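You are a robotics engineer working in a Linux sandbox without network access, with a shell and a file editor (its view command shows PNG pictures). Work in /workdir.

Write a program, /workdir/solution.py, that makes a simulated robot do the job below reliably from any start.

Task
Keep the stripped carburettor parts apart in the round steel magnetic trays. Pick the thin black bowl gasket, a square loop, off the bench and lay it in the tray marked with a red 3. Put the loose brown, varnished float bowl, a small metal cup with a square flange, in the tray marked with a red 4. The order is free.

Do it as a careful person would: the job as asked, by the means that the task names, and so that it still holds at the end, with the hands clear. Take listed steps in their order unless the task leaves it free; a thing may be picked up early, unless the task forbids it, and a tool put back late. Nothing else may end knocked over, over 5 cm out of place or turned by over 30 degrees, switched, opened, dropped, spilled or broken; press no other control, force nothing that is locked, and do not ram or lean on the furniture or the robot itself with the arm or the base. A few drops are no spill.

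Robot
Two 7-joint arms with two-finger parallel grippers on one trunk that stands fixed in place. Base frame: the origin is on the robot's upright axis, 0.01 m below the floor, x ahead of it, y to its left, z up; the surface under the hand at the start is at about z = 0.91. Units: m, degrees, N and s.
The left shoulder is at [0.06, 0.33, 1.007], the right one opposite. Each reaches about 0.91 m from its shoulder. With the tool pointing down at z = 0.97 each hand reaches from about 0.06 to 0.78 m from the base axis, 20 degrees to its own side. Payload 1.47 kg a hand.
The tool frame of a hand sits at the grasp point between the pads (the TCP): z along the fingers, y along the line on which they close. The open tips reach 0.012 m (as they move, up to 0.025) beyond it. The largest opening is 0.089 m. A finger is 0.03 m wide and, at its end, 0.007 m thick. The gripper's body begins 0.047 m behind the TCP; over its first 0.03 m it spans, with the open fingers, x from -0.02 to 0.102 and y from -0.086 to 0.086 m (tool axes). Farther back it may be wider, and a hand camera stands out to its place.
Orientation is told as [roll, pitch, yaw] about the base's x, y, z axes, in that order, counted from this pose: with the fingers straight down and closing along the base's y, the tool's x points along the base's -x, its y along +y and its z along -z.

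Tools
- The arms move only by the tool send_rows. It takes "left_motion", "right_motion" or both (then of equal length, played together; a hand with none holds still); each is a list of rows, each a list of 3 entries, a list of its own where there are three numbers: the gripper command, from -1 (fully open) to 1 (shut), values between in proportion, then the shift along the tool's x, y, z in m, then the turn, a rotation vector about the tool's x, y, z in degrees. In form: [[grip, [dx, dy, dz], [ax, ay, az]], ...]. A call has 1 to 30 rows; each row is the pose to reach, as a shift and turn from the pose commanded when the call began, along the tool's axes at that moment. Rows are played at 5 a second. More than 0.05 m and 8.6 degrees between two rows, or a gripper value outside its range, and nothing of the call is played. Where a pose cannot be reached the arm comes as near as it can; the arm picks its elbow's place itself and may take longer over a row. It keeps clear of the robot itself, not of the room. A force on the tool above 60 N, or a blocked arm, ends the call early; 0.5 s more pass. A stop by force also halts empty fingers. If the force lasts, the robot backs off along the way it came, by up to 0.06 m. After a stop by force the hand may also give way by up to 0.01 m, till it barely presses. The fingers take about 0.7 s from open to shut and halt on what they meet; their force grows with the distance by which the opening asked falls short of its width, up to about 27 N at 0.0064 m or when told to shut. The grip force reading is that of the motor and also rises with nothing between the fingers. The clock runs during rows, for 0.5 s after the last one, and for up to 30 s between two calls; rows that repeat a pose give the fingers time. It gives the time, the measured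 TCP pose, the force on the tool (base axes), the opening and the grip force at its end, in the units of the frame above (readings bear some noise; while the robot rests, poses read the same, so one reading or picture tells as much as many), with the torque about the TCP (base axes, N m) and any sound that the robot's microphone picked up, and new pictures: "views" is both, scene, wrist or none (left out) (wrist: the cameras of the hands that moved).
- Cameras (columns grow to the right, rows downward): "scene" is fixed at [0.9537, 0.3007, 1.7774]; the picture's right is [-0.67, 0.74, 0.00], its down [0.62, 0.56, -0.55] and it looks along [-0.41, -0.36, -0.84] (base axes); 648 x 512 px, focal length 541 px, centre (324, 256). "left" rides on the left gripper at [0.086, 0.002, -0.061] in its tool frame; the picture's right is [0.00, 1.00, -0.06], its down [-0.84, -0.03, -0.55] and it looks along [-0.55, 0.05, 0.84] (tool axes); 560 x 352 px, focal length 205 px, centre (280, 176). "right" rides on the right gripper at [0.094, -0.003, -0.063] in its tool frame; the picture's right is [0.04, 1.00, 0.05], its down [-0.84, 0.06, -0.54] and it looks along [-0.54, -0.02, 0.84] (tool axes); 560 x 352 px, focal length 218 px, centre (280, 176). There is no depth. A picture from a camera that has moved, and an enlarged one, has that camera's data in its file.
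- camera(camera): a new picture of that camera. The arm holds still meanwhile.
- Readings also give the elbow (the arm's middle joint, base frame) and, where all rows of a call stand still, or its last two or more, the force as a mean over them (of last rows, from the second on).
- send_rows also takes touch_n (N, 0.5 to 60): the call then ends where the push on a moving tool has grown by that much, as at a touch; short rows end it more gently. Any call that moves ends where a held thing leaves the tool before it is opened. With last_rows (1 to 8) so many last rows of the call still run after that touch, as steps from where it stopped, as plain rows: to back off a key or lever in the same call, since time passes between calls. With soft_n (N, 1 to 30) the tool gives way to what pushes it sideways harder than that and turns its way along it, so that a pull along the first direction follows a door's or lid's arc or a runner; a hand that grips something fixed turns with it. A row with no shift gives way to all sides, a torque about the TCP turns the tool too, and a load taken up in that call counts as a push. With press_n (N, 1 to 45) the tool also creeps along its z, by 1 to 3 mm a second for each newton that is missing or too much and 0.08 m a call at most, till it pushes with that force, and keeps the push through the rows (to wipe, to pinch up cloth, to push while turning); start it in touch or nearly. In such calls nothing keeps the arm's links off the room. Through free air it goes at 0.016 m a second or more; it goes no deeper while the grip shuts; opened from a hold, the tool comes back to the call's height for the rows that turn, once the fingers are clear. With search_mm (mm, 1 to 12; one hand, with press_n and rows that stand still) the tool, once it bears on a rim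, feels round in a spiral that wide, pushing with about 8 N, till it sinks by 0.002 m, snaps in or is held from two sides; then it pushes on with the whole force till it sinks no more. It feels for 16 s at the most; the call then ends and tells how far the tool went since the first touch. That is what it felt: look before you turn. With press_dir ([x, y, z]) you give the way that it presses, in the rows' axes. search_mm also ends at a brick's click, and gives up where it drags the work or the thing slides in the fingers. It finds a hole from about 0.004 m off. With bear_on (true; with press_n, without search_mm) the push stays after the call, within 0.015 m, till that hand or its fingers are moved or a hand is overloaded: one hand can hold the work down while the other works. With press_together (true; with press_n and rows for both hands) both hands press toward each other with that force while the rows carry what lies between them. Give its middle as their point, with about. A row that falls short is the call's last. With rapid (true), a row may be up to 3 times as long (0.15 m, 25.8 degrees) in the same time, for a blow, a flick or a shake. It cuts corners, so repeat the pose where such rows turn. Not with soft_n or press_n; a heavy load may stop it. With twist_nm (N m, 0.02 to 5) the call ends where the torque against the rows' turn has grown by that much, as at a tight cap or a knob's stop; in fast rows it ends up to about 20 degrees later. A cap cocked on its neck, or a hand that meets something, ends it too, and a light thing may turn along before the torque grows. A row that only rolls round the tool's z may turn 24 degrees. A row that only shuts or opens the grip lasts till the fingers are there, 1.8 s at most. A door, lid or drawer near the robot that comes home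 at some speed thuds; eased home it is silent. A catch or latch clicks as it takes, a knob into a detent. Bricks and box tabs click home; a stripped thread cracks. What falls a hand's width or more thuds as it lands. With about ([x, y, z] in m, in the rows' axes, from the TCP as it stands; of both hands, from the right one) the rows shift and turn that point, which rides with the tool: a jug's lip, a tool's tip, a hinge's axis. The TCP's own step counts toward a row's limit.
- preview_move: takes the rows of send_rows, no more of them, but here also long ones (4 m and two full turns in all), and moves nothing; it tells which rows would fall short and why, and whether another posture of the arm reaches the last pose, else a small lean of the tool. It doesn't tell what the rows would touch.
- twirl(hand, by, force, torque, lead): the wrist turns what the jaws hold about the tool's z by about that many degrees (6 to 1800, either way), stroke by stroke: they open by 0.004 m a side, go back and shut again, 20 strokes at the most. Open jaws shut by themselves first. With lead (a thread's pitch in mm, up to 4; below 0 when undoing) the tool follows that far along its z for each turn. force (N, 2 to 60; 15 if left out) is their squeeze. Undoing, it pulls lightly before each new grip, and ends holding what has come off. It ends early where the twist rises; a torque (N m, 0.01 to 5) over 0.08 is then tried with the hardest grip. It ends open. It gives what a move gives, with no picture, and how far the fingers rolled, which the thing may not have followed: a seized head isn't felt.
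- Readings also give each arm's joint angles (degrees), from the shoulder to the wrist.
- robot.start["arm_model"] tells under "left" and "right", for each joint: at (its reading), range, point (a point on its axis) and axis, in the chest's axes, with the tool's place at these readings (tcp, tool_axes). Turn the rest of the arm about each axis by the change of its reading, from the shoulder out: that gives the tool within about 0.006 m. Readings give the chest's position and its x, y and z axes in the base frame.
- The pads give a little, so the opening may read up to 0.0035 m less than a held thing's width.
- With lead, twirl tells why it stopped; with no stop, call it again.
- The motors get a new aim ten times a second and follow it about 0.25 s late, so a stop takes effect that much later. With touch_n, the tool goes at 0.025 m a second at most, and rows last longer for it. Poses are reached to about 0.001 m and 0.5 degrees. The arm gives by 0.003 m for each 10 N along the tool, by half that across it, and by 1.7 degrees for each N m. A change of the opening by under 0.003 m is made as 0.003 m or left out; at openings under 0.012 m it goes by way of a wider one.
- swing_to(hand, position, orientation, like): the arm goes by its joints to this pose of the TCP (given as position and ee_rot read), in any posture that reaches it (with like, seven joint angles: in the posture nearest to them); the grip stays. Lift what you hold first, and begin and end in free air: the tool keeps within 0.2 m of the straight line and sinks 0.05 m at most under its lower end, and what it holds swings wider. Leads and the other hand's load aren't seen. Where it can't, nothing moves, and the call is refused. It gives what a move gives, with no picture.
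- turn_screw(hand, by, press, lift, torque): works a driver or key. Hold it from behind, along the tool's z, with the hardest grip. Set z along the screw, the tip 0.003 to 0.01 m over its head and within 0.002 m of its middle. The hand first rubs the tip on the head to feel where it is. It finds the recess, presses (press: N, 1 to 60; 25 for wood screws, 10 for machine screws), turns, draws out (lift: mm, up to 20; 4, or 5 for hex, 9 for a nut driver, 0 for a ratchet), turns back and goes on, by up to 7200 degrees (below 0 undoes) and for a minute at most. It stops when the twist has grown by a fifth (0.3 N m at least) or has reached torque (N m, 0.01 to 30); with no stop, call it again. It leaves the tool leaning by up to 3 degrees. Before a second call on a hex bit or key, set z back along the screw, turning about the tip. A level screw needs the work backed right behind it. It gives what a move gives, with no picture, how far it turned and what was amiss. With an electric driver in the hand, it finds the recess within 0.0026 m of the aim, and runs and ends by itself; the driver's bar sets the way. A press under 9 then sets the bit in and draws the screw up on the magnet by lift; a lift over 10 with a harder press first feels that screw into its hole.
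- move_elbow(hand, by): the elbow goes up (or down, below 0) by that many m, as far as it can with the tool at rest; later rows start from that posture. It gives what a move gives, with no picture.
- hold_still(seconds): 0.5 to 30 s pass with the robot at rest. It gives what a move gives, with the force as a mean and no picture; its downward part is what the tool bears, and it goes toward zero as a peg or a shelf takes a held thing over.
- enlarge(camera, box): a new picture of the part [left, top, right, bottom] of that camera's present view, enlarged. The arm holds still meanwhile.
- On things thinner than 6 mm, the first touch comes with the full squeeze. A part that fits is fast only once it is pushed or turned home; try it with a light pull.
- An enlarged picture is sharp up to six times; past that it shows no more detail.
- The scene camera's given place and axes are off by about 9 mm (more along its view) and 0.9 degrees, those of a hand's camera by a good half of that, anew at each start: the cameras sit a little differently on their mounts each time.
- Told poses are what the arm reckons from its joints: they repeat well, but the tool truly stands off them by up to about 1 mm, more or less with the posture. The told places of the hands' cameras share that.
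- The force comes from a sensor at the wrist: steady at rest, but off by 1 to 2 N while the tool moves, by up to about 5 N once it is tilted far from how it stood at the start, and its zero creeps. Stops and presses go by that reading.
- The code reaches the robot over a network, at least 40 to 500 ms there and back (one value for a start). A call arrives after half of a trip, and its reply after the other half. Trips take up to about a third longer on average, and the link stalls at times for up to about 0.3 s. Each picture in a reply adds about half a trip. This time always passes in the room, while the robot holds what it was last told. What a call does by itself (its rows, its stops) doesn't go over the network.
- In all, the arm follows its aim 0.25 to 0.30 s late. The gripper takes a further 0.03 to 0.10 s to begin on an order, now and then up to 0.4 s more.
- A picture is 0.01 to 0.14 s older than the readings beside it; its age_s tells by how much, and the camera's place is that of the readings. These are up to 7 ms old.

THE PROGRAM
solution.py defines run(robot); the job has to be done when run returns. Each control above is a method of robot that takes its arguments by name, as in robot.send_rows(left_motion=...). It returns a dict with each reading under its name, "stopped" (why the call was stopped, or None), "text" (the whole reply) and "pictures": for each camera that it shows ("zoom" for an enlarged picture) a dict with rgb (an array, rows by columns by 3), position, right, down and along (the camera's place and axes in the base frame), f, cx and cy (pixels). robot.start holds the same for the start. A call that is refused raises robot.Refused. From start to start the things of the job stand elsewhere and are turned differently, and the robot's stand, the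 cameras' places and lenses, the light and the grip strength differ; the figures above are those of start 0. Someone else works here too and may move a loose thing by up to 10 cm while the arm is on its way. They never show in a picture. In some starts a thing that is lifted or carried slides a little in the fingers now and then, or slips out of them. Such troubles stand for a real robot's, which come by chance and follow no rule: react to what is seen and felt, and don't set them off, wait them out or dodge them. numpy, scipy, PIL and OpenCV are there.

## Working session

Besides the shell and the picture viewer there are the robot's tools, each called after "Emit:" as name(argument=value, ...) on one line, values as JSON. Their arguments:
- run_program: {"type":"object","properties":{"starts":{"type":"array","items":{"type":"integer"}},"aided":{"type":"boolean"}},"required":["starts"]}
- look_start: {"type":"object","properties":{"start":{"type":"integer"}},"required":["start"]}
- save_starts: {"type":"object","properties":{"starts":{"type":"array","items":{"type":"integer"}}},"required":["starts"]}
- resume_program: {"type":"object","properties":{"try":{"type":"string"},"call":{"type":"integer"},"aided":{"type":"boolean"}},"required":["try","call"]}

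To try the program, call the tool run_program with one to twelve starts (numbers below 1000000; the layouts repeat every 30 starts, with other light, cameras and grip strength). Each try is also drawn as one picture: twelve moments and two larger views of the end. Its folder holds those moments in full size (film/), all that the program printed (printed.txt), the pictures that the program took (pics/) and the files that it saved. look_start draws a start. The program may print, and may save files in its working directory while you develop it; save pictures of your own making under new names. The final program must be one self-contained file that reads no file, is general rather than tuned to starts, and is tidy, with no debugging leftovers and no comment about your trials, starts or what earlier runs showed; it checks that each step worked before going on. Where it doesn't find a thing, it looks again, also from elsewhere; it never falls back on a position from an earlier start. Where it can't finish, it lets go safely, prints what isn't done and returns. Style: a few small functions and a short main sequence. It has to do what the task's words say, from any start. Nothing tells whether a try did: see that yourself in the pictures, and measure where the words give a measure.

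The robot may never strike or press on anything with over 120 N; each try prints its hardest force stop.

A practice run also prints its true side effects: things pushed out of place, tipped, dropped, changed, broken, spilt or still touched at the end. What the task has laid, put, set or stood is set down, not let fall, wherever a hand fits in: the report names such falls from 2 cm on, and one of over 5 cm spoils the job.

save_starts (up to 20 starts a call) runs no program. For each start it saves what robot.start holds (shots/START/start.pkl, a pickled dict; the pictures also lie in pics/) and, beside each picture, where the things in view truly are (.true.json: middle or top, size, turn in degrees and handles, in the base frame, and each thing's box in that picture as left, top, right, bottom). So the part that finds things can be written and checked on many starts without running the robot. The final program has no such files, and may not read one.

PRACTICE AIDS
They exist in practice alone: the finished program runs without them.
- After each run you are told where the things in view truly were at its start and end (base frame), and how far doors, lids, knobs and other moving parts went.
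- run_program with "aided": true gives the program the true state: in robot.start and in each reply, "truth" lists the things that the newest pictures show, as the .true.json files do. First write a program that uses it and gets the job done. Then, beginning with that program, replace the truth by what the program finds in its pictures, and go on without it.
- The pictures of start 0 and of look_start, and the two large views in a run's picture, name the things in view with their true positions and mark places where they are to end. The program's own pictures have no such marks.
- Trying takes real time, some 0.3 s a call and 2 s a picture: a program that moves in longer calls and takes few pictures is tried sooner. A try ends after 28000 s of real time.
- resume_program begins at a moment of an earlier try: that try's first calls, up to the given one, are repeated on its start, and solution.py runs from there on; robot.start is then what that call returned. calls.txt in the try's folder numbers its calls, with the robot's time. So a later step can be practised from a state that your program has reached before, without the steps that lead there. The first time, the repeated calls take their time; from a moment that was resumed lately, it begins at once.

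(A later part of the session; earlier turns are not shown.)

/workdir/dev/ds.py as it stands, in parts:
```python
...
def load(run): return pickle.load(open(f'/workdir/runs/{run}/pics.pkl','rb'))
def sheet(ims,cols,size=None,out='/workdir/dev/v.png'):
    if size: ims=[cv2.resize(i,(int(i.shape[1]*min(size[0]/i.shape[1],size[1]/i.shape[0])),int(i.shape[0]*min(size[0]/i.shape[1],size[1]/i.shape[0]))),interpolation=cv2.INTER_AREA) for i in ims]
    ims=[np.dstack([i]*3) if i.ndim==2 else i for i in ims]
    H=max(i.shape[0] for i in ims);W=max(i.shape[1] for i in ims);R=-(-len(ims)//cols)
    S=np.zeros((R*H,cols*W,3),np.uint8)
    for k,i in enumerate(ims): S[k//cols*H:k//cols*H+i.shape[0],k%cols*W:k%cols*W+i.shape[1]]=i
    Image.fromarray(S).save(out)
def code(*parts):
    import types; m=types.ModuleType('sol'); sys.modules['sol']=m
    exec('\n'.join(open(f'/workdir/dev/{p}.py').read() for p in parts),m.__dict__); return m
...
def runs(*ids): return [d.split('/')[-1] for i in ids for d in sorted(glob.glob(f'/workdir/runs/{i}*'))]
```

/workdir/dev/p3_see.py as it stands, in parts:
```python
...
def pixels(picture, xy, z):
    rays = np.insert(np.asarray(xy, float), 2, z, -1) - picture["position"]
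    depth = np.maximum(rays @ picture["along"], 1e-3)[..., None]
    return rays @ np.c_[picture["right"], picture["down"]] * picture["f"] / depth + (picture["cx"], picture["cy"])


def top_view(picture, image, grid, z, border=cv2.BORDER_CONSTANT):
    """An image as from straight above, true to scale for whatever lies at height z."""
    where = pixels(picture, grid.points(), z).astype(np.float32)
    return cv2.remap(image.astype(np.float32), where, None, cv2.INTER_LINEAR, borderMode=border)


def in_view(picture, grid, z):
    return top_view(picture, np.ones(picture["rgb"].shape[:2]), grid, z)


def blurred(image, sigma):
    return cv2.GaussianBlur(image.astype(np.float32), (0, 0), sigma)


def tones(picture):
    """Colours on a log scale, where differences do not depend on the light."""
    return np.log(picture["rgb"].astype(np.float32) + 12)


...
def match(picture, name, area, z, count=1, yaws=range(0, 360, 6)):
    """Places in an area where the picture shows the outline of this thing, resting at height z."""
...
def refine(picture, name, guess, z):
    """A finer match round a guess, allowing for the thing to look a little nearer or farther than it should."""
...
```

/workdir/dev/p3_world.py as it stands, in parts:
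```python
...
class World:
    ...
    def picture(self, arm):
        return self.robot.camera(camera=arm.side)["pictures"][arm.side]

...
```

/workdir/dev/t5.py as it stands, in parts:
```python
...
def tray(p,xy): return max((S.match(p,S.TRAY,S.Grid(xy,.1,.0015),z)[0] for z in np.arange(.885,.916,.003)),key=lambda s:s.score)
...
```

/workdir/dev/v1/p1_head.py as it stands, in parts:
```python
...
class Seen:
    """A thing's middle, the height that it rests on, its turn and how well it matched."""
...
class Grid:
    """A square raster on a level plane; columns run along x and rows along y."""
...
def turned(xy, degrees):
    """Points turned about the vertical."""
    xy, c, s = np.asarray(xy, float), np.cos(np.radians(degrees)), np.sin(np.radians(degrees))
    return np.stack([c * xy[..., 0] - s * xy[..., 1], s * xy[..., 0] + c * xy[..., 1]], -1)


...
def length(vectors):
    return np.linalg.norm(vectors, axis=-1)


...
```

```bash
cd /workdir/dev && cat p3_world.py p4_plan.py
```

```text
# ---------------------------------------------------------------- the bench

class World:
    """What has been seen and felt of the bench and the things on it."""

    def __init__(self, robot):
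        self.robot, self.arms = robot, [Arm(robot, "left"), Arm(robot, "right")]
        self.bench, self.doubt = BENCH_HEIGHT, BENCH_DOUBT
        self.trays, self.parts, self.missed = {}, {}, []
        self.bank = self.covered = None

    def park(self, but=None):
        for arm in self.arms:
            rest = np.array(LOOKOUTS[arm.side][-1])
            if arm is not but and length((arm.pose() - rest) * POSE_METRES) > 0.02:
                arm.rise(self.bench + 0.21)
                arm.swing(rest)

    def picture(self, arm):
        return self.robot.camera(camera=arm.side)["pictures"][arm.side]

    def survey(self, shift=LOOKOUT_SHIFTS[0]):
        """Look over the whole bench with both hands' cameras; a shift gives other points of view."""
        pictures, rims = [], []
        self.park()
        for arm in self.arms:
            for lookout in LOOKOUTS[arm.side]:
                arm.move(np.add(lookout, shift))
                pictures.append(self.picture(arm))
                rims += self.find_trays(arm, pictures[-1])
            self.park()
        for tray in self.trays.values():
            tray.xy = np.median([rim.xy for rim in rims if length(rim.xy - tray.xy) < MAY_MOVE] or [tray.xy], 0)
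        self.bank = footprints(bench_maps(pictures, self.bench + 0.04)[1], BANK_HALF_SIZES, self.bench)[0]
        self.covered, rough = bench_maps(pictures, self.bench + 0.01)
        self.parts[GASKET] = self.find_gasket(pictures)
        self.parts[BOWL] = self.find_bowl(pictures, rough)

    def find_trays(self, arm, picture):
        """The trays' rims in a picture; new trays are enlarged to read their numbers."""
        guesses = match(picture, TRAY, Grid(WORK.middle, 0.7, 0.003), self.bench, 5)
        rims = [refine(picture, TRAY, guess, self.bench) for guess in guesses if guess.score > 0.68]
        for rim in rims:
            if all(length(rim.xy - tray.xy) > MAY_MOVE for tray in self.trays.values()):
                floor = pixels(picture, rim.xy + turned((0.06, 0), np.arange(0, 360, 30)), rim.z + TRAY_FLOOR)
                box = np.clip([floor.min(0), floor.max(0)], 0, picture["rgb"].shape[1::-1]).astype(int)
                zoom = self.robot.enlarge(camera=arm.side, box=box.ravel().tolist())["pictures"]["zoom"]
                likeness, digit = read_digit(zoom, rim)
                if likeness > (self.trays[digit].score if digit in self.trays else 0.83):
                    self.trays[digit] = replace(rim, score=likeness)
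        return rims

    def find_gasket(self, pictures):
        """Of the pictures that agree with the best match, the one from most nearly above gives the place."""
        found = {}
        for picture in pictures:
            guess = match(picture, GASKET, Grid(WORK.middle, 0.6, 0.002), self.bench)[0]
            found[refine(picture, GASKET, guess, self.support(guess.xy))] = length(guess.xy - picture["position"][:2])
        best = best_of(found, GOOD_MATCH[GASKET])
        return best and min((seen for seen in found if seen.score > 0.8 * best.score
                             and length(seen.xy - best.xy) < PART_RADIUS), key=found.get)

    def find_bowl(self, pictures, rough):
        """The bowl is a glinting lump of the right outline, by itself on the bench or in a tray."""
        lumps = footprints(rough * (self.heights(BOWL, 0.01) < self.bench + 0.02), (0.035, 0.035), self.bench, 5)
        lumps += [replace(tray, score=rough[length(WORK.points() - tray.xy) < 0.03].mean())
                  for tray in self.trays.values()]
        gasket, found = self.parts[GASKET], []
        for lump in lumps:
            within_reach = min(length(lump.xy - arm.shoulder[:2]) for arm in self.arms) < 0.92
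            if lump.score > 0.4 and within_reach and not (gasket and length(lump.xy - gasket.xy) < PART_RADIUS):
                area = Grid(lump.xy, 0.025, 0.002)
                views = [match(picture, BOWL, area, self.support(lump.xy))[0] for picture in pictures]
                likeness = lump.score + sum(sorted(view.score for view in views)[-2:])
                found.append(replace(best_of(views), score=likeness))
        return best_of(found, 1.27)

    def look(self, arm, name, xy):
        """A close look for a thing that was last seen at this place."""
        picture, z = self.picture(arm), self.bench if name == TRAY else self.support(xy)
        seen = refine(picture, name, match(picture, name, Grid(xy, MAY_MOVE, 0.002), z)[0], z)
        if seen.score < GOOD_MATCH[name]:
            raise Failed(f"the {name} is not where it was")
        return seen

    def tray_under(self, xy):
        return next((tray for tray in self.trays.values() if length(tray.xy - xy) < TRAY_RADIUS - 0.005), None)

    def support(self, xy):
        return self.bench + (TRAY_FLOOR if self.tray_under(xy) else 0)

    def in_tray(self, name):
        part, tray = self.parts[name], self.trays.get(TRAY_OF[name])
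        return bool(part and tray) and length(part.xy - tray.xy) < 0.035

    def felt(self, surprise):
        """The first touch that comes about where the bench should be settles its height."""
        if self.doubt == BENCH_DOUBT and abs(surprise) < BENCH_DOUBT:
            self.bench, self.doubt = self.bench + surprise, 0.004

    def heights(self, name, margin):
        """A map of how high the things other than this part stand, grown sideways by a margin."""
        points = WORK.points()
        along, across = np.moveaxis(abs(turned(points - self.bank.xy, -self.bank.yaw)) - margin, -1, 0)
        heights = np.interp(across, *BANK_PROFILE) * (along < BANK_HALF_SIZES[0])
        discs = [(tray.xy, TRAY_RADIUS, TRAY_RIM) for tray in self.trays.values()]
        if name != BOWL and self.parts[BOWL]:
            discs.append((self.parts[BOWL].xy, PART_RADIUS, BOWL_HEIGHT + TRAY_FLOOR))
        for xy, radius, height in discs:
            heights = np.maximum(heights, height * (length(points - xy) < radius + margin))
        return self.bench + heights

    def free_spot(self):
        """A place on bare bench that both hands reach."""
        points = WORK.points()
        unfit = 10 * blurred(self.covered, 0.05 / WORK.cell) + length(points - (0.45, 0))
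        return points.reshape(-1, 2)[unfit.argmin()]


# ---------------------------------------------------------------- planning

@dataclass
class Grip:
    """A way to hold a part. Its middle lies at `offset` (ahead, left) from the TCP and its foot `depth` below."""
    heading: float
    lean: float
    offset: tuple
    depth: float
    opening: float
    widths: tuple
    cost: float = 0.0

    def pose_at(self, world, xy, heading):
        return np.array([*(xy - turned(self.offset, heading)), world.support(xy) + self.depth, heading, self.lean])

    def hand_points(self):
        """Points on the underside of the hand and wrist, as (ahead, left, up) from the TCP."""
        finger = self.opening / 2 + 0.012
        bars = [(x, y, z) for x in (-0.018, 0.018) for y, z in ((finger, -0.02), (finger + 0.03, -0.05))]
        bars += [(0.11, 0.02, -0.05), (-0.053, 0.02, -0.073), (-0.056, 0.02, -0.113), (-0.025, 0.05, -0.1),
                 (-0.035, 0.055, -0.15), (-0.095, 0.09, -0.215), (-0.125, 0.09, -0.245)]
        points = [(x, y * share, z) for x, y, z in bars for share in (-1, -0.5, 0, 0.5, 1)]
        return points @ tool_axes(0, self.lean).T

    def load_points(self):
        rim = np.add(self.offset, [(x, y) for x in (-0.037, 0, 0.037) for y in (-0.04, 0, 0.04)])
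        return np.c_[rim, np.full(len(rim), -self.depth)]


@dataclass
class Plan:
    arm: Arm
    grip: Grip
    pick: np.ndarray
    place: np.ndarray
    goal: np.ndarray
    carry: np.ndarray = None


def grips(name, yaw, doubt):
    """The gasket is pinched by one wall with the fingers' lowest corners; the bowl is held across its cup."""
    for lean in (15, 20, 25, 30, 33, 36, 38, 40, 42):
        sin, cos = np.sin(np.radians(lean)), np.cos(np.radians(lean))
        for quarter in range(4):
            heading, across_length = yaw + 90 * quarter, quarter % 2
            if name == GASKET:
                ahead, aside = (0.014, 0.033) if across_length else (0.017, 0.029)
                for left in (-aside, aside):
                    yield Grip(heading, lean, (ahead + 0.0256 * sin - 0.015 * cos, left),
                               0.0256 * cos + 0.015 * sin, 0.032, (0.0012, 0.006))
            else:
                yield Grip(heading, lean, (0.014 * sin, 0), 0.028 + doubt, FULL_OPENING, (0.049, 0.070),
                           cost=0 if across_length else 1.5)


def beneath(poses, points, raster):
    """A map's values under each of the points, for a hand in each of the poses."""
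    return raster[WORK.index(poses[..., None, :2] + turned(points[:, :2], poses[..., None, 3]))]


def clear_height(poses, points, heights):
    """The lowest TCP height at which none of the points is inside the height map."""
    return (beneath(poses, points, heights) - points[:, 2]).max(-1)


def strain(arm, poses):
    """How awkward poses are for the arm: stretched, folded up or twisted."""
    back = 0.247 * np.sin(np.radians(poses[..., 4:]))
    wrist_out = length(poses[..., :2] - back * turned((1, 0), poses[..., 3]) - arm.shoulder[:2])
    stretch = arm.stretch(poses)
    return (20 * np.maximum(stretch - 0.62, 0) + 250 * np.maximum(stretch - WRIST_REACH, 0)
            + 100 * np.maximum(0.32 - wrist_out, 0) ** 2 + ((poses[..., 3] - arm.bearing(poses)) / 110) ** 4)


def pose_cost(arm, grip, poses, maps, reach):
    """Strain, plus a charge for coming near things; infinite where the hand does not fit."""
    tight, *wider = (clear_height(poses, grip.hand_points(), heights) - poses[..., 2] for heights in maps)
    cost = strain(arm, poses) + sum(np.clip(40 * (overlap + 0.025), 0, 1.5) for overlap in wider)
    return np.where((tight > -0.003) | (arm.stretch(poses) > reach), np.inf, cost)


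def landing_cost(world, part, pick):
    """A charge for bringing the fingertips down by a tray's wall, or where they have missed before."""
    inside = world.tray_under(part.xy)
    room = (0.05 - length(pick[:2] - inside.xy) if inside
            else min(length(pick[:2] - tray.xy) for tray in world.trays.values()) - TRAY_RADIUS - 0.013)
    misses = sum(length((pick - missed)[:4] * POSE_METRES[:4]) < 0.03 for missed in world.missed)
    return np.interp(room, (0, 0.02), (2, 0), left=np.inf) + misses


def way_out(world, part):
    """The level shift that draws a part on the bench out from under the trays' rims."""
    gaps = [part.xy - tray.xy for tray in world.trays.values() if not world.tray_under(part.xy)]
    shifts = [gap * max((TRAY_RADIUS + PART_RADIUS) / length(gap) - 1, 0) for gap in gaps]
    return np.r_[sum(shifts, np.zeros(2)), 0, 0, 0]


def route(world, name, plan, start):
    """A smooth way to the place that keeps the part low and over bare bench, where a slip does least harm."""
    t = np.linspace(0, 1, 37)[:, None]
    blend = np.hstack([(1 - t) ** 3, 3 * t * (1 - t) ** 2, 3 * t ** 2 * (1 - t), t ** 3])
    heights, level = world.heights(name, 0.02), world.bench + plan.grip.depth + CARRY_HEIGHT[name]
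    others = world.covered * (length(WORK.points() - world.parts[name].xy) > PART_RADIUS)
    clutter, load = blurred(np.maximum(others, heights > world.bench), 0.02 / WORK.cell), plan.grip.load_points()
    points = np.vstack([plan.grip.hand_points(), load])
    best, random = np.linspace(start, plan.place, 4), np.random.default_rng(0)
    for spread in (1, 0.5, 0.25, 0.1):
        controls = np.repeat(best[None], 300, 0)
        controls[1:, 1:3] += spread * random.normal(size=(299, 2, 5)) * (0.2, 0.25, 0, 30, 0)
        ways = blend @ controls
        ways[..., 2] = ndimage.grey_dilation(np.maximum(clear_height(ways, points, heights) + 0.02, level),
                                             structure=[[-0.02, -0.01, 0, 0, 0, -0.01, -0.02]], mode="nearest")
        risk = 1.5 + 30 * (ways[..., 2] - level) + 6 * beneath(ways, load, clutter).mean(-1)
        steps = length(np.gradient(ways * POSE_METRES, axis=1))
        winner = np.argmin((steps * risk).sum(1) + strain(plan.arm, ways).mean(1))
        best = controls[winner]
    return ways[winner]


def approach(plan, bench):
    """The way from where the hand is to the pose above the part from which it takes a close look."""
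    here, hover = plan.arm.pose(), plan.pick + 0.075 * UP
    if length(here[:2] - hover[:2]) < 0.03 and length(here[3:] - hover[3:]) < 15:
        return [hover]
    over = np.linspace(here, hover, 5)
    over[:, 2] = np.maximum(over[:, 2], bench + 0.2)
    return [*over, hover]


def make_plan(world, name, goal):
    """The easiest way for one hand to take the part to the goal, or None."""
    part, maps = world.parts[name], [world.heights(name, margin) for margin in (0.005, 0.015, 0.03)]
    options = []
    for grip, arm in product(grips(name, part.yaw, world.doubt), world.arms):
        pick = grip.pose_at(world, part.xy, arm.unwound(grip.heading, part.xy))
        places = np.array([grip.pose_at(world, goal, arm.bearing(goal) + turn) for turn in range(-80, 81, 8)])
        costs = pose_cost(arm, grip, places, maps, WRIST_REACH + 0.012) + abs(places[:, 3] - pick[3]) / 200
        cost = (costs.min() + pose_cost(arm, grip, pick, maps, WRIST_REACH) + landing_cost(world, part, pick)
                + grip.cost + abs(grip.lean - 25) / 50 + min(10 * length((arm.pose() - pick) * (POSE_METRES - UP)), 0.5))
        if np.isfinite(cost):
            options.append((cost, Plan(arm, grip, pick, places[costs.argmin()], goal)))
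    for _, plan in sorted(options, key=lambda option: option[0])[:40]:
        way = [*approach(plan, world.bench), plan.pick]
        if plan.arm.can_follow(way):
            plan.carry = route(world, name, plan, plan.pick + way_out(world, part))
            if plan.arm.can_follow([*way, *plan.carry[::2], plan.place]):
                return plan
    return None
```

```bash
cd /workdir/dev && cat p5_act.py p9_spy.py inj.py sum.sh lg.sh ds.py
```

```text
# ---------------------------------------------------------------- handling

def line_up(world, name):
    """Bring a hand over the part, and plan anew until a close look shows it where the plan has it."""
    if world.parts[name] is None or TRAY_OF[name] not in world.trays:
        raise Failed("it or its tray was not found")
    for _ in range(5):
        plan = make_plan(world, name, world.trays[TRAY_OF[name]].xy) or make_plan(world, name, world.free_spot())
        if plan is None:
            raise Failed("no hand can get at it")
        world.park(but=plan.arm)
        plan.arm.go(*approach(plan, world.bench))
        planned = world.parts[name]
        part = world.parts[name] = world.look(plan.arm, name, planned.xy)
        turn = wrapped(2 * (part.yaw - planned.yaw)) / 2
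        if length(part.xy - planned.xy) < 0.01 and abs(turn) < 7:
            nudge = turned((0.005, 0), 135 * len(world.missed)) * (len(world.missed) > 1)
            plan.pick = plan.grip.pose_at(world, part.xy + nudge, plan.pick[3] + turn)
            return plan
    raise Failed("it does not stay in one place")


def touch_down(arm, pose, doubt):
    """Sink until something bears the hand, and tell how far above the pose that was."""
    if not arm.move(pose + (doubt + 0.003) * UP, touch_n=4):
        for force in (2, 3.5):
            if not arm.move(pose - (doubt + 0.008) * UP, step=0.002, touch_n=force):
                raise Failed("nothing was felt under the hand")
            if arm.pose()[2] < pose[2] + doubt:
                break
    return arm.pose()[2] - pose[2]


def pick_up(world, name, plan):
    arm, grip = plan.arm, plan.grip
    world.missed.append(plan.pick)
    arm.set_opening(grip.opening)
    arm.go(plan.pick + 0.055 * UP)
    if name == GASKET:
        surprise = touch_down(arm, plan.pick, world.doubt)
        if surprise > world.doubt + 0.004:
            raise Failed("the fingers came down on something")
        world.felt(surprise)
        arm.go(arm.pose() - 0.0015 * UP)
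    else:
        arm.go(plan.pick, touch_n=4)
    arm.set_opening(0)
    if not grip.widths[0] < arm.read("width") < grip.widths[1]:
        raise Failed("the fingers did not close on it properly")
    world.missed.clear()


def check_held(plan):
    if plan.arm.read("width") < plan.grip.widths[0] / 2:
        raise Failed("it slipped out of the fingers")


def carry(plan):
    plan.arm.go(np.r_[plan.carry[0, :2], plan.arm.pose()[2] + 0.006, plan.pick[3:]], plan.carry[0], step=0.012)
    plan.arm.go(*plan.carry[1:], step=0.03)
    check_held(plan)


def set_down(world, plan):
    arm, goal, tray = plan.arm, plan.goal, world.tray_under(plan.goal)
    if tray:
        goal = tray.xy = world.look(arm, TRAY, goal).xy
    place = plan.grip.pose_at(world, goal, plan.place[3])
    arm.go(np.r_[place[:2], arm.pose()[2:]], place + 0.035 * UP, step=0.015)
    touch_down(arm, place, world.doubt)
    check_held(plan)
    let_go(arm)


def let_go(arm):
    """Open just enough to free the part, and open wide only above it."""
    arm.set_opening(arm.read("width") + 0.013)
    arm.move(arm.pose() + 0.075 * UP, step=0.015)
    arm.set_opening(FULL_OPENING)


def back_off(world, arm):
    """After a failed step: set down whatever is still held and get the open hand clear."""
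    if arm.grip > 0.9 and arm.read("width") > 0.001:
        pose = arm.pose()
        if pose[2] > world.support(pose[:2]) + 0.036:
            arm.move(pose + (world.bench - pose[2]) * UP, touch_n=2.5)
    if arm.grip > -1:
        let_go(arm)
    arm.rise(world.bench + 0.12)


def transfer(world, name):
    """One attempt to pick a part up and set it down; tells whether every step went well."""
    try:
        plan = line_up(world, name)
        pick_up(world, name, plan)
        carry(plan)
        set_down(world, plan)
        return True
    except (Failed, world.robot.Refused) as reason:
        print(f"{name}: {reason}")
        for arm in world.arms:
            back_off(world, arm)
        return False


def stow(world, name):
    """Move a part until it has been set down, not dropped, and is seen lying in its tray."""
    for shift in LOOKOUT_SHIFTS * 2:
        laid = transfer(world, name)
        world.survey(shift)
        if laid and world.in_tray(name):
            return


def run(robot):
    world = World(robot)
    world.survey()
    for name in (GASKET, BOWL) * 2:
        if not world.in_tray(name):
            stow(world, name)
    for name, number in TRAY_OF.items():
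        print(f"The {name} lies in tray {number}." if world.in_tray(name)
              else f"Not done: the {name} is not in tray {number}.")




# ---- development wrapper
import sys,pickle,time,traceback,inspect
class Spy:
    def __init__(s,r):
        s.r=r; s.start=r.start; s.Refused=r.Refused; s.T={}; s.tag='start'; s.pics=[]; s.n=0; s.last={}; s.state=r.start; s.note('start',{},r.start)
    def note(s,name,kw,out):
        for t in out.get('truth',[]): s.T[t['name']]=t
        who='/'.join(f.function for f in inspect.stack(0)[2:7][::-1] if f.function not in('run','_run','stow','go','move','<module>','_run_code','_run_module_as_main','__init__'))
        for c,p in (out.get('pictures') or {}).items():
            s.pics.append(dict(n=s.n,tag=s.tag,who=who,cam=kw.get('camera',c),zoom=c=='zoom',pic=p,T=dict(s.T),trays=[t for t in out.get('truth',[]) if t['name']=='magnetic tray'],state={k:v for k,v in (out if 'left_position' in out else s.state).items() if k.startswith(('left_','right_'))}))
        if 'left_position' in out:
            s.state=out
            h=kw.get('hand') or ('left' if 'left_motion' in kw else 'right')
            ex=' '.join(f'!!{k}:{str(v)[:110]}' for k,v in out.items() if not k.startswith(('left_','right_','chest','stopped')) and 'joints allow' not in k and k not in('text','truth','pictures','time_s','arm_model') and v)
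            st=out['stopped'] or ''; st='TOUCH' if 'as much as was asked' in st else ('!!'+st[:100] if st else '')
            print(f'  #{s.n} {out["time_s"]} {who} {h[0]}',len(kw.get(h+'_motion',[])),*[out[f'{h}_{k}'] for k in('position','ee_rot','wrist_force','width','joint angles')],'elb',out[h+'_elbow'][2],st,ex)
        if name=='preview_move' and 'short' in out['text']: print(f'  #{s.n} preview',out['text'][:170])
        for n in('hardened old gasket','spare float bowl','magnetic tray 3','magnetic tray 4','carburettor bank'):
            t=s.T.get(n)
            if t:
                v=(t.get('centre',t.get('top')),t['yaw'],t.get('tilt'))
                if s.last.get(n)!=v: print('      T',n[-6:],*v); s.last[n]=v
    def __getattr__(s,name):
        def call(**kw):
            s.n+=1
            try: out=getattr(s.r,name)(**kw)
            except s.Refused as e: print(f'  #{s.n} !!REFUSED',name,e); raise
            s.note(name,kw,out); return out
        return call
_run=run; _mp=make_plan; _sv=World.survey; _lk=World.look; _rd=read_digit; _bo=best_of
TN={GASKET:'hardened old gasket',BOWL:'spare float bowl',3:'magnetic tray 3',4:'magnetic tray 4','bank':'carburettor bank'}
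def err(w,n,s):
    t=w.robot.T.get(TN.get(n))
    if s is None: return f'{n}:NONE!!'
    if not t: return f'{str(n)[:5]}:{s.score:.2f}'+('' if n in(1,2) else f'@{s.xy.round(3)}')
    e=1000*length(s.xy-t.get('centre',t.get('top'))[:2])
    return f"{str(n)[:5]}:{s.score:.2f},{e:.0f}mm"+('' if n in(3,4) else f",{wrapped(2*(s.yaw-t['yaw']))/2:.0f}d")+'!!'*int(e>22)
def best_of(found,least=-np.inf):
    if least>1: print('  # bowls',[(round(float(s.score),2),*s.xy.round(2).tolist()) for s in sorted(found,key=lambda s:-s.score)[:3]])
    return _bo(found,least)
def read_digit(p,t):
    r=_rd(p,t); print('  # digit',t.xy.round(2),round(float(t.score),2),r[1],round(float(r[0]),2)); return r
def survey(w,*a):
    w.robot.k=w.robot.__dict__.get('k',0)+1; w.robot.tag=f'survey{w.robot.k}'; t=time.process_time(); _sv(w,*a)
    print('SURVEY',*[err(w,n,s) for n,s in [*w.parts.items(),*sorted(w.trays.items()),('bank',w.bank)]],'z',round(w.bench,3),'cpu',round(time.process_time()-t))
def look(w,arm,n,xy):
    w.robot.tag='look '+n; s=_lk(w,arm,n,xy)
    print('LOOK',err(w,n if n!=TRAY else min(w.trays,key=lambda k:length(w.trays[k].xy-xy)),s)); return s
World.survey=survey; World.look=look
def make_plan(w,n,g):
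    t=time.process_time(); P=_mp(w,n,g); p=w.parts[n]
    print('PLAN',n,p.xy.round(3),round(float(p.yaw)),*( (P.arm.side,'lean',P.grip.lean,'head',round(P.pick[3]),round(P.place[3]),'gc',P.grip.cost,'goal',g.round(3),'str',P.arm.stretch(P.place).round(3),'maxlift',(P.carry[:,2].max()-P.pick[2]).round(3)) if P else ('NONE',)),'cpu',round(time.process_time()-t,1))
    return P
def run(robot):
    o=sys.stdout; sys.stdout=open('log.txt','w',buffering=1); s=Spy(robot)
    try: _run(s)
    except Exception: print(traceback.format_exc()); print('CRASH',file=o)
    finally: pickle.dump(s.pics,open('pics.pkl','wb')); sys.stdout=o


# ---- recovery test: let the gasket go at awkward places of its route
_carry=carry; INJ={}
def carry(plan):
    w=INJ.pop('w',None)
    if w is None: return _carry(plan)
    fine=np.array([np.interp(np.arange(0,36,.2),np.arange(37),c) for c in plan.carry.T]).T
    c=fine[:,:2]+turned(plan.grip.offset,fine[:,3]); d=np.min([length(c-t.xy) for t in w.trays.values()],0)
    p=((d>.025)&(d<.115))*length(np.gradient(c,axis=0))+1e-9; k=INJ['rng'].choice(len(p),p=p/p.sum())
    plan.carry=np.vstack([plan.carry[:k//5+1],fine[k]]); _carry(plan)
    plan.arm.set_opening(.02); print('INJECT',c[k].round(3),'d',d[k].round(3),'h',round(fine[k,2]-plan.grip.depth-w.bench,3)); raise Failed('injected')
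def truth(w,tag):
    T=w.robot.T; g=T['hardened old gasket']; d=[round(float(length(np.subtract(g['centre'][:2],T[f'magnetic tray {n}']['top'][:2]))),3) for n in(3,4)]
    print(tag,'d3,d4',d,'z',round(g['centre'][2]-w.bench,3),'tilt',g.get('tilt'),'moved',[round(1000*float(length(np.subtract(T[n].get('top',T[n].get('centre')),v.get('top',v.get('centre')))))) for n,v in INJ['T0'].items()])
def _run(robot):
    w=World(robot); w.survey(); home=w.parts[GASKET].xy; INJ['rng']=np.random.default_rng(int(robot.start['pictures']['scene']['rgb'].sum()))
    INJ['T0']={n:robot.T[n] for n in('magnetic tray 3','magnetic tray 4','carburettor bank','spare float bowl')}
    for cycle in range(6):
        INJ['w']=w; global make_plan; mp=make_plan
        if cycle: make_plan=lambda w,n,g:mp(w,n,home) or mp(w,n,w.free_spot())
        transfer(w,GASKET); make_plan=mp; INJ.pop('w',None)
        w.survey(); truth(w,'LANDED')
        stow(w,GASKET); truth(w,'RESULT')
        if not w.in_tray(GASKET): break
for d in /workdir/runs/$1_*; do echo "== ${d##*/} short:$(grep -c preview $d/log.txt) $(grep -o 'elb [0-9.]*' $d/log.txt | sort | head -1)"; grep -E '!!|^[^ ]|^  [^ #]|^    [^ ]' $d/log.txt | grep -v ' lies in tray' | sed -E 's/ \[.*elb//; s/float bowl/bowl/' | cut -c1-190; done
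# usage: lg.sh RUNDIR from to  (call numbers)
awk -v a="#$2" -v b="#$3" '$1 ~ /^#/ {n=substr($1,2)+0} n>=substr(a,2)+0 && n<=substr(b,2)+0' /workdir/runs/$1/log.txt | sed -E 's/ \[[-0-9., ]*\] elb [0-9.]*//; s/, /,/g; s/; the comm.*//' | cut -c1-190
import pickle,sys,numpy as np,cv2,glob
sys.path.insert(0,'/workdir/dev')
from PIL import Image
def load(run): return pickle.load(open(f'/workdir/runs/{run}/pics.pkl','rb'))
def sheet(ims,cols,size=None,out='/workdir/dev/v.png'):
    if size: ims=[cv2.resize(i,(int(i.shape[1]*min(size[0]/i.shape[1],size[1]/i.shape[0])),int(i.shape[0]*min(size[0]/i.shape[1],size[1]/i.shape[0]))),interpolation=cv2.INTER_AREA) for i in ims]
    ims=[np.dstack([i]*3) if i.ndim==2 else i for i in ims]
    H=max(i.shape[0] for i in ims);W=max(i.shape[1] for i in ims);R=-(-len(ims)//cols)
    S=np.zeros((R*H,cols*W,3),np.uint8)
    for k,i in enumerate(ims): S[k//cols*H:k//cols*H+i.shape[0],k%cols*W:k%cols*W+i.shape[1]]=i
    Image.fromarray(S).save(out)
def code(*parts):
    import types; m=types.ModuleType('sol'); sys.modules['sol']=m
    exec('\n'.join(open(f'/workdir/dev/{p}.py').read() for p in parts),m.__dict__); return m
NAMES={'gasket':'hardened old gasket','float bowl':'spare float bowl'}
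def runs(*ids): return [d.split('/')[-1] for i in ids for d in sorted(glob.glob(f'/workdir/runs/{i}*'))]
```

```bash
cd /workdir/dev && for d in /workdir/runs/021_*; do echo "== ${d##*/}"; grep -E 'INJECT|LANDED|RESULT|^gasket:|^SURVEY|NONE' $d/log.txt | sed -E 's/ float.*//' | cut -c1-120; done | head -230
```

```text
== 021_start331
SURVEY gaske:0.59,4mm,-1d
INJECT [ 0.746 -0.06 ] d 0.055 h 0.089
gasket: injected
SURVEY gaske:0.39,4mm,-5d
LANDED d3,d4 [0.213, 0.042] z 0.031 tilt 31 moved [0, 0, 0, 0]
PLAN gasket [ 0.758 -0.069] 60 NONE cpu 0.2
SURVEY gaske:0.61,7mm,-1d
SURVEY gaske:0.69,4mm,-2d
RESULT d3,d4 [0.004, 0.212] z 0.014 tilt 0 moved [0, 6, 0, 0]
INJECT [ 0.804 -0.02 ] d 0.068 h 0.091
gasket: injected
SURVEY gasket:NONE!!
LANDED d3,d4 [0.125, 0.084] z 0.029 tilt 38 moved [8, 6, 0, 0]
gasket: it or its tray was not found
SURVEY gasket:NONE!!
gasket: it or its tray was not found
SURVEY gasket:NONE!!
gasket: it or its tray was not found
SURVEY gasket:NONE!!
gasket: it or its tray was not found
SURVEY gasket:NONE!!
gasket: it or its tray was not found
SURVEY gasket:NONE!!
gasket: it or its tray was not found
SURVEY gasket:NONE!!
RESULT d3,d4 [0.125, 0.084] z 0.029 tilt 38 moved [8, 6, 0, 0]
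== 021_start334
SURVEY gaske:0.65,13mm,0d
INJECT [0.831 0.03 ] d 0.113 h 0.051
gasket: injected
SURVEY gaske:0.64,11mm,0d
LANDED d3,d4 [0.118, 0.157] z 0.001 tilt 0 moved [0, 0, 0, 0]
SURVEY gaske:0.65,11mm,-2d
RESULT d3,d4 [0.005, 0.243] z 0.014 tilt 1 moved [0, 0, 0, 0]
INJECT [0.736 0.047] d 0.081 h 0.058
gasket: injected
SURVEY gaske:0.45,382mm,74d!!
LANDED d3,d4 [0.175, 0.069] z 0.035 tilt 47 moved [7, 0, 0, 0]
gasket: the gasket is not where it was
SURVEY gaske:0.42,382mm,74d!!
gasket: the gasket is not where it was
SURVEY gasket:NONE!!
gasket: it or its tray was not found
SURVEY gaske:0.42,375mm,74d!!
gasket: the gasket is not where it was
SURVEY gaske:0.43,382mm,74d!!
gasket: the gasket is not where it was
SURVEY gaske:0.41,374mm,74d!!
gasket: the gasket is not where it was
SURVEY gaske:0.43,375mm,74d!!
RESULT d3,d4 [0.175, 0.069] z 0.035 tilt 47 moved [7, 0, 0, 0]
== 021_start337
SURVEY gaske:0.68,10mm,0d
INJECT [0.731 0.406] d 0.097 h 0.083
gasket: injected
SURVEY gaske:0.42,620mm,-23d!!
LANDED d3,d4 [0.218, 0.082] z 0.027 tilt 44 moved [0, 0, 0, 0]
gasket: the gasket is not where it was
SURVEY gaske:0.44,732mm,64d!!
gasket: the gasket is not where it was
SURVEY gaske:0.42,661mm,64d!!
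gasket: the gasket is not where it was
SURVEY gaske:0.44,673mm,-26d!!
gasket: the gasket is not where it was
SURVEY gaske:0.43,731mm,64d!!
gasket: the gasket is not where it was
SURVEY gaske:0.43,665mm,-26d!!
gasket: the gasket is not where it was
SURVEY gaske:0.42,782mm,64d!!
RESULT d3,d4 [0.218, 0.082] z 0.027 tilt 44 moved [0, 0, 0, 0]
== 021_start341
SURVEY gaske:0.68,5mm,-1d
INJECT [ 0.742 -0.301] d 0.11 h 0.053
gasket: injected
SURVEY gaske:0.50,7mm,0d
LANDED d3,d4 [0.267, 0.113] z 0.001 tilt 0 moved [0, 0, 0, 0]
SURVEY gaske:0.61,7mm,0d
RESULT d3,d4 [0.003, 0.249] z 0.013 tilt 0 moved [3, 0, 0, 0]
INJECT [ 0.726 -0.299] d 0.098 h 0.058
gasket: injected
SURVEY gaske:0.48,426mm,16d!!
LANDED d3,d4 [0.268, 0.093] z 0.022 tilt 37 moved [4, 0, 0, 0]
gasket: the gasket is not where it was
SURVEY gaske:0.50,426mm,16d!!
gasket: the gasket is not where it was
SURVEY gaske:0.40,429mm,-71d!!
gasket: the gasket is not where it was
SURVEY gaske:0.40,426mm,19d!!
gasket: the gasket is not where it was
SURVEY gaske:0.50,426mm,19d!!
gasket: the gasket is not where it was
SURVEY gaske:0.41,432mm,-71d!!
gasket: the gasket is not where it was
SURVEY gaske:0.42,427mm,16d!!
RESULT d3,d4 [0.268, 0.093] z 0.022 tilt 37 moved [4, 0, 0, 0]
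== 021_start346
SURVEY gaske:0.66,5mm,1d
INJECT [0.676 0.037] d 0.071 h 0.063
gasket: injected
SURVEY gasket:NONE!!
LANDED d3,d4 [0.164, 0.07] z 0.035 tilt 48 moved [0, 0, 0, 0]
gasket: it or its tray was not found
SURVEY gasket:NONE!!
gasket: it or its tray was not found
SURVEY gasket:NONE!!
gasket: it or its tray was not found
SURVEY gasket:NONE!!
gasket: it or its tray was not found
SURVEY gasket:NONE!!
gasket: it or its tray was not found
SURVEY gasket:NONE!!
gasket: it or its tray was not found
SURVEY gasket:NONE!!
RESULT d3,d4 [0.164, 0.07] z 0.035 tilt 48 moved [0, 0, 0, 0]
== 021_start359
SURVEY gaske:0.60,11mm,0d
INJECT [ 0.558 -0.091] d 0.064 h 0.064
gasket: injected
SURVEY gaske:0.38,26mm,17d!!
LANDED d3,d4 [0.353, 0.064] z 0.038 tilt 56 moved [0, 0, 0, 0]
gasket: the gasket is not where it was
SURVEY gasket:NONE!!
gasket: it or its tray was not found
SURVEY gasket:NONE!!
gasket: it or its tray was not found
SURVEY gaske:0.41,28mm,-67d!!
gasket: the gasket is not where it was
SURVEY gasket:NONE!!
gasket: it or its tray was not found
SURVEY gasket:NONE!!
gasket: it or its tray was not found
SURVEY gasket:NONE!!
RESULT d3,d4 [0.353, 0.064] z 0.038 tilt 56 moved [0, 0, 0, 0]
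```

```bash
cd /workdir/dev && cat > t20.py <<'E'
from ds import *
S=code('p1_head','p2_arm','p3_see')
ims=[]
for r in runs('021'):
    P=load(r); last=P[-1]['tag']
    ps=[p for p in P if p['tag']==last and not p['zoom']]
    g=ps[-1]['T']['hardened old gasket']; print(r,g, ps[-1]['T']['magnetic tray 4'])
    for p in ps:
        c=S.pixels(p['pic'],np.array(g['centre'][:2]),g['centre'][2]); d=np.linalg.norm(np.subtract(g['centre'],p['pic']['position']))
        h=int(.09*p['pic']['f']/d)
        im=cv2.getRectSubPix(p['pic']['rgb'],(2*h,2*h),tuple(np.clip(c,-500,1000).astype(float)))
        ims.append(cv2.resize(im,(230,230),interpolation=cv2.INTER_CUBIC))
sheet(ims,6)
E
python t20.py
```

```text
021_start331 {'name': 'hardened old gasket', 'centre': [0.808, -0.004, 0.933], 'size': [0.069, 0.062, 0.002], 'yaw': -84.0, 'tilt': 38, 'foot_top_z': [0.905, 0.96]} {'name': 'magnetic tray 4', 'top': [0.786, -0.085, 0.917], 'size': [0.08, 0.08], 'yaw': 31.0}
021_start334 {'name': 'hardened old gasket', 'centre': [0.734, 0.04, 0.942], 'size': [0.069, 0.062, 0.002], 'yaw': 94.0, 'tilt': 47, 'foot_top_z': [0.907, 0.976]} {'name': 'magnetic tray 4', 'top': [0.683, -0.007, 0.919], 'size': [0.08, 0.08], 'yaw': 59.0}
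021_start337 {'name': 'hardened old gasket', 'centre': [0.741, 0.393, 0.926], 'size': [0.069, 0.062, 0.002], 'yaw': -13.0, 'tilt': 44, 'foot_top_z': [0.899, 0.954]} {'name': 'magnetic tray 4', 'top': [0.817, 0.363, 0.91], 'size': [0.08, 0.08], 'yaw': 118.0}
021_start341 {'name': 'hardened old gasket', 'centre': [0.724, -0.291, 0.927], 'size': [0.069, 0.062, 0.002], 'yaw': 128.0, 'tilt': 37, 'foot_top_z': [0.905, 0.948]} {'name': 'magnetic tray 4', 'top': [0.667, -0.217, 0.917], 'size': [0.08, 0.08], 'yaw': 163.0}
021_start346 {'name': 'hardened old gasket', 'centre': [0.679, 0.037, 0.93], 'size': [0.069, 0.062, 0.002], 'yaw': -148.0, 'tilt': 48, 'foot_top_z': [0.895, 0.965]} {'name': 'magnetic tray 4', 'top': [0.746, 0.018, 0.907], 'size': [0.08, 0.08], 'yaw': 6.0}
021_start359 {'name': 'hardened old gasket', 'centre': [0.55, -0.088, 0.932], 'size': [0.069, 0.062, 0.002], 'yaw': 145.0, 'tilt': 56, 'foot_top_z': [0.894, 0.969]} {'name': 'magnetic tray 4', 'top': [0.604, -0.054, 0.906], 'size': [0.08, 0.08], 'yaw': 111.0}
```

View /workdir/dev/v.png

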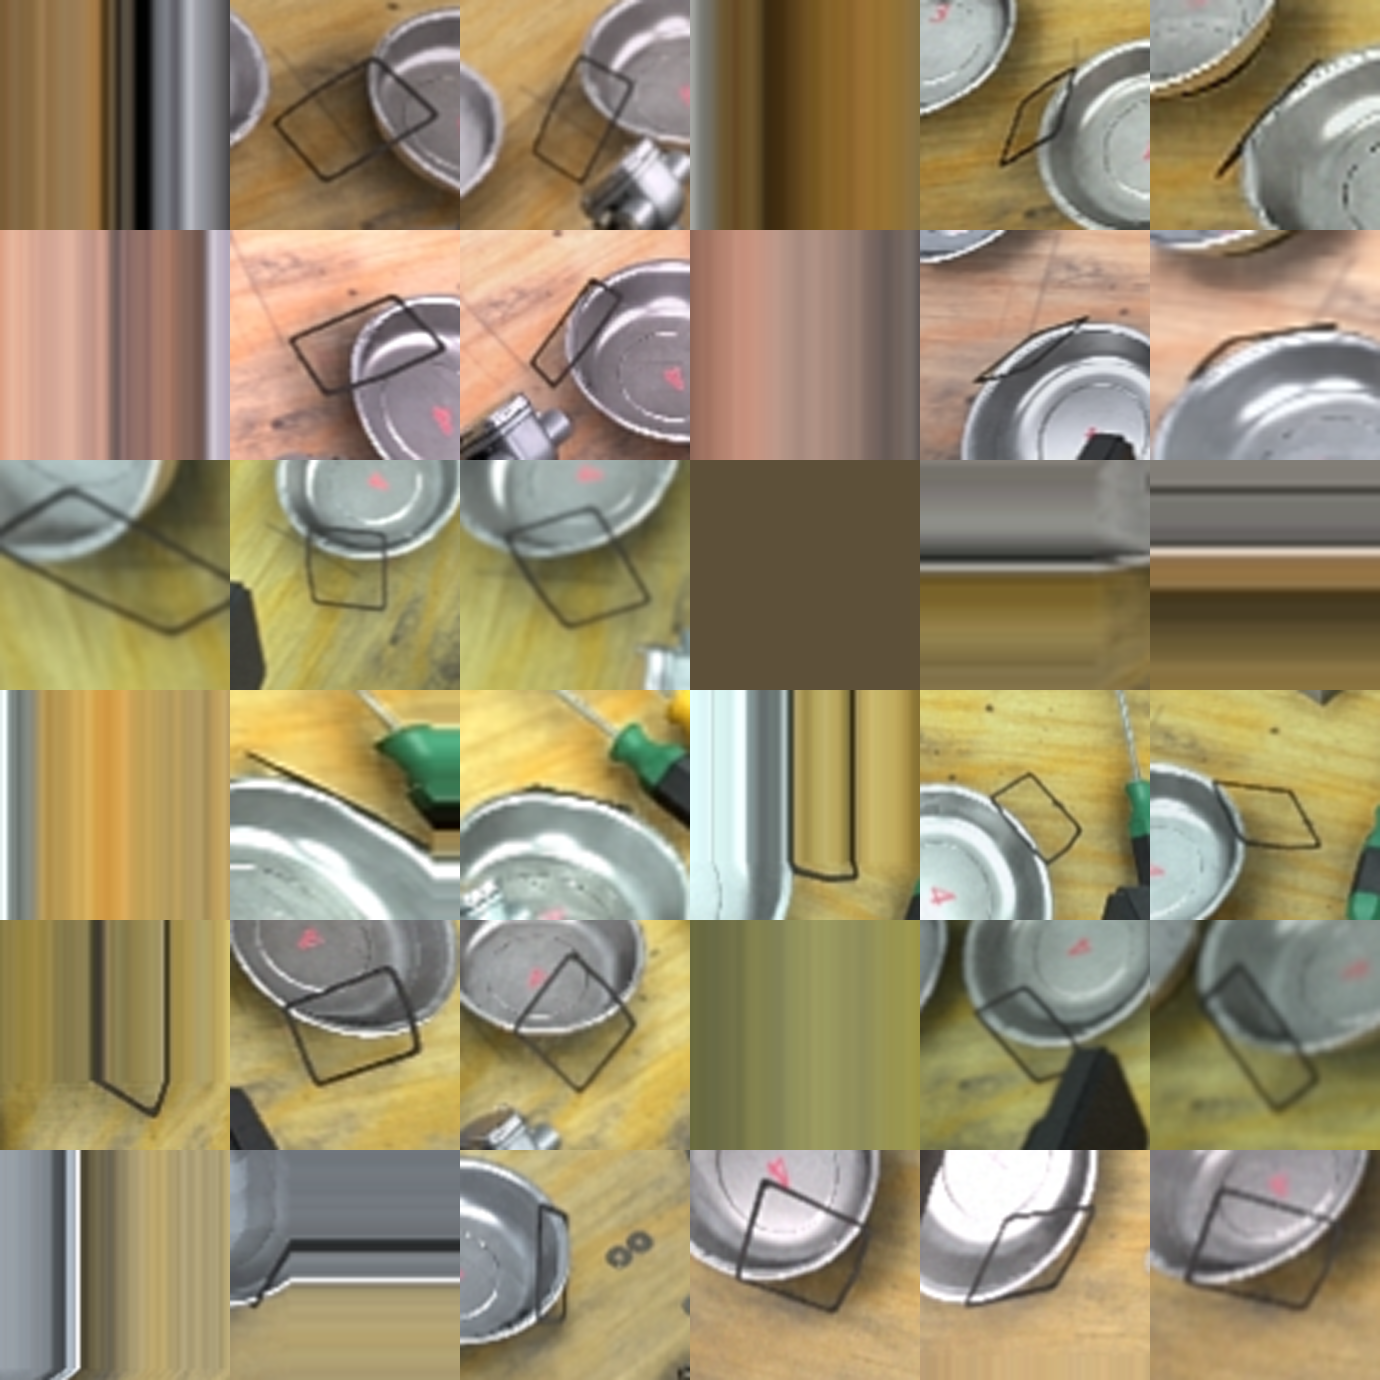

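```bash
cd /workdir/dev
cat > t21.py <<'E'
from ds import *
import time
from itertools import product
from scipy.spatial.transform import Rotation
S=code('p1_head','p2_arm','p3_see')
def tipped(picture,pivot,turn):
    axes={key:turn.apply(picture[key]) for key in("right","down","along")}
    return {**picture,**axes,"position":turn.apply(picture["position"]-pivot)}
def lean(picture,tray):
    F=[]
    for b,sl in product(range(0,360,15),(-30,35,45,55)):
        pivot=np.r_[tray.xy+S.turned((.07,0),b),tray.z+S.TRAY_RIM]
        plane=Rotation.from_euler('yz',[sl,b],degrees=True); v=tipped(picture,pivot,plane.inv())
        if v['position'][2]>.5*S.length(v['position']) and S.in_view(v,S.Grid((0,0),.002,.002),0).all():
            s=S.match(v,S.GASKET,S.Grid((.015*np.sign(sl),0),.03,.002),0)[0]; F.append((s.score,b,sl,s,v,plane,pivot))
    F.sort(key=lambda f:-f[0]); out=[]
    for sc,b,sl,s,v,plane,pivot in F[:3]:
        r=S.refine(v,S.GASKET,s,0); out.append((r.score,sc,b,sl,pivot+plane.apply(np.r_[r.xy,0])))
    return max(out,key=lambda o:o[0]) if out else None
for r in runs('021'):
    P=load(r)
    for tag in [P[-1]['tag']]+(['survey2'] if '331' in r else []):
        ps=[p for p in P if p['tag']==tag and not p['zoom']]; T=ps[-1]['T']; g=T['hardened old gasket']; print(r,tag,g['tilt']); t0=time.time()
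        for n in(4,3):
            t=T[f'magnetic tray {n}']['top']; tray=S.Seen(np.array(t[:2]),t[2]-.012); row=[]
            for p in ps:
                o=lean(p['pic'],tray)
                row.append('-' if o is None else f'{o[0]:.2f}/{o[1]:.2f} s{o[3]} e{1000*S.length(o[4]-g["centre"]):.0f}')
            print('  ',n,' | '.join(row))
        print('   t',round(time.time()-t0))
E
python t21.py
```

```text
021_start331 survey11 38
   4 - | 0.48/0.31 s35 e3 | 0.40/0.33 s35 e8 | - | 0.24/0.24 s35 e51 | 0.26/0.23 s-30 e39
   3 - | 0.22/0.17 s35 e74 | 0.23/0.17 s35 e80 | - | 0.22/0.21 s55 e63 | 0.28/0.22 s55 e157
   t 26
021_start331 survey2 31
   4 - | 0.22/0.17 s35 e104 | 0.24/0.18 s35 e54 | - | 0.56/0.49 s-30 e16 | 0.34/0.35 s-30 e12
   3 - | 0.18/0.18 s45 e256 | 0.17/0.16 s35 e142 | - | 0.20/0.18 s55 e157 | 0.23/0.20 s45 e111
   t 22
021_start334 survey10 47
   4 0.20/0.15 s55 e115 | 0.29/0.23 s-30 e50 | 0.26/0.21 s-30 e34 | - | 0.29/0.20 s-30 e117 | 0.22/0.18 s-30 e23
   3 - | 0.21/0.20 s-30 e203 | 0.18/0.17 s-30 e216 | - | 0.20/0.19 s-30 e158 | 0.25/0.24 s35 e75
   t 28
021_start337 survey8 44
   4 0.50/0.34 s45 e9 | 0.46/0.36 s55 e11 | 0.45/0.38 s55 e5 | - | 0.21/0.20 s35 e172 | 0.19/0.21 s55 e103
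   3 - | 0.17/0.19 s-30 e183 | 0.18/0.17 s55 e178 | - | - | -
   t 20
021_start341 survey10 37
   4 - | 0.32/0.29 s-30 e54 | 0.27/0.22 s-30 e62 | 0.23/0.23 s-30 e135 | 0.49/0.39 s35 e11 | 0.46/0.37 s35 e17
   3 - | 0.20/0.19 s-30 e302 | 0.21/0.15 s45 e333 | - | 0.21/0.20 s-30 e228 | 0.19/0.16 s-30 e350
   t 28
021_start346 survey8 48
   4 - | 0.43/0.37 s55 e6 | 0.41/0.29 s45 e2 | - | 0.42/0.27 s45 e3 | 0.37/0.29 s45 e8
   3 0.31/0.23 s35 e197 | 0.22/0.20 s-30 e199 | 0.22/0.21 s45 e88 | - | 0.22/0.18 s45 e87 | 0.25/0.20 s45 e85
   t 28
021_start359 survey8 56
   4 0.19/0.18 s55 e89 | 0.24/0.21 s55 e125 | 0.24/0.19 s35 e160 | 0.32/0.28 s-30 e78 | 0.39/0.27 s55 e18 | 0.29/0.29 s-30 e48
   3 - | 0.21/0.23 s-30 e378 | 0.21/0.20 s35 e261 | - | 0.18/0.17 s-30 e331 | 0.23/0.23 s-30 e383
   t 32
```

```bash
cd /workdir/dev && cat > t22.py <<'E'
from ds import *
S=code('p1_head','p2_arm','p3_see')
ims=[]
sel={'331':[1,2],'334':[1,2],'337':[1,2],'341':[4,5],'346':[1,2,5],'359':[3,4,5]}
for r in runs('021'):
    P=load(r); last=P[-1]['tag']
    ps=[p for p in P if p['tag']==last and not p['zoom']]
    ps=[ps[i] for i in sel[r[-3:]]]
    if '331' in r: ps.append([p for p in P if p['tag']=='survey2' and not p['zoom']][4])
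    for p in ps:
        g=p['T']['hardened old gasket']
        G=S.Grid(np.array(g['centre'][:2]),.08,.001)
        v=S.blurred(S.top_view(p['pic'],S.tones(p['pic']),G,g['centre'][2],cv2.BORDER_REPLICATE),.8)
        bh=cv2.morphologyEx(v.max(2),cv2.MORPH_BLACKHAT,np.ones((9,9)))
        ims+=[np.clip(np.exp(v)-12,0,255).astype(np.uint8),np.clip(bh*300,0,255).astype(np.uint8)]
sheet([cv2.resize(i,(200,200)) for i in ims],6)
E
python t22.py
```

```text
(no output)
```

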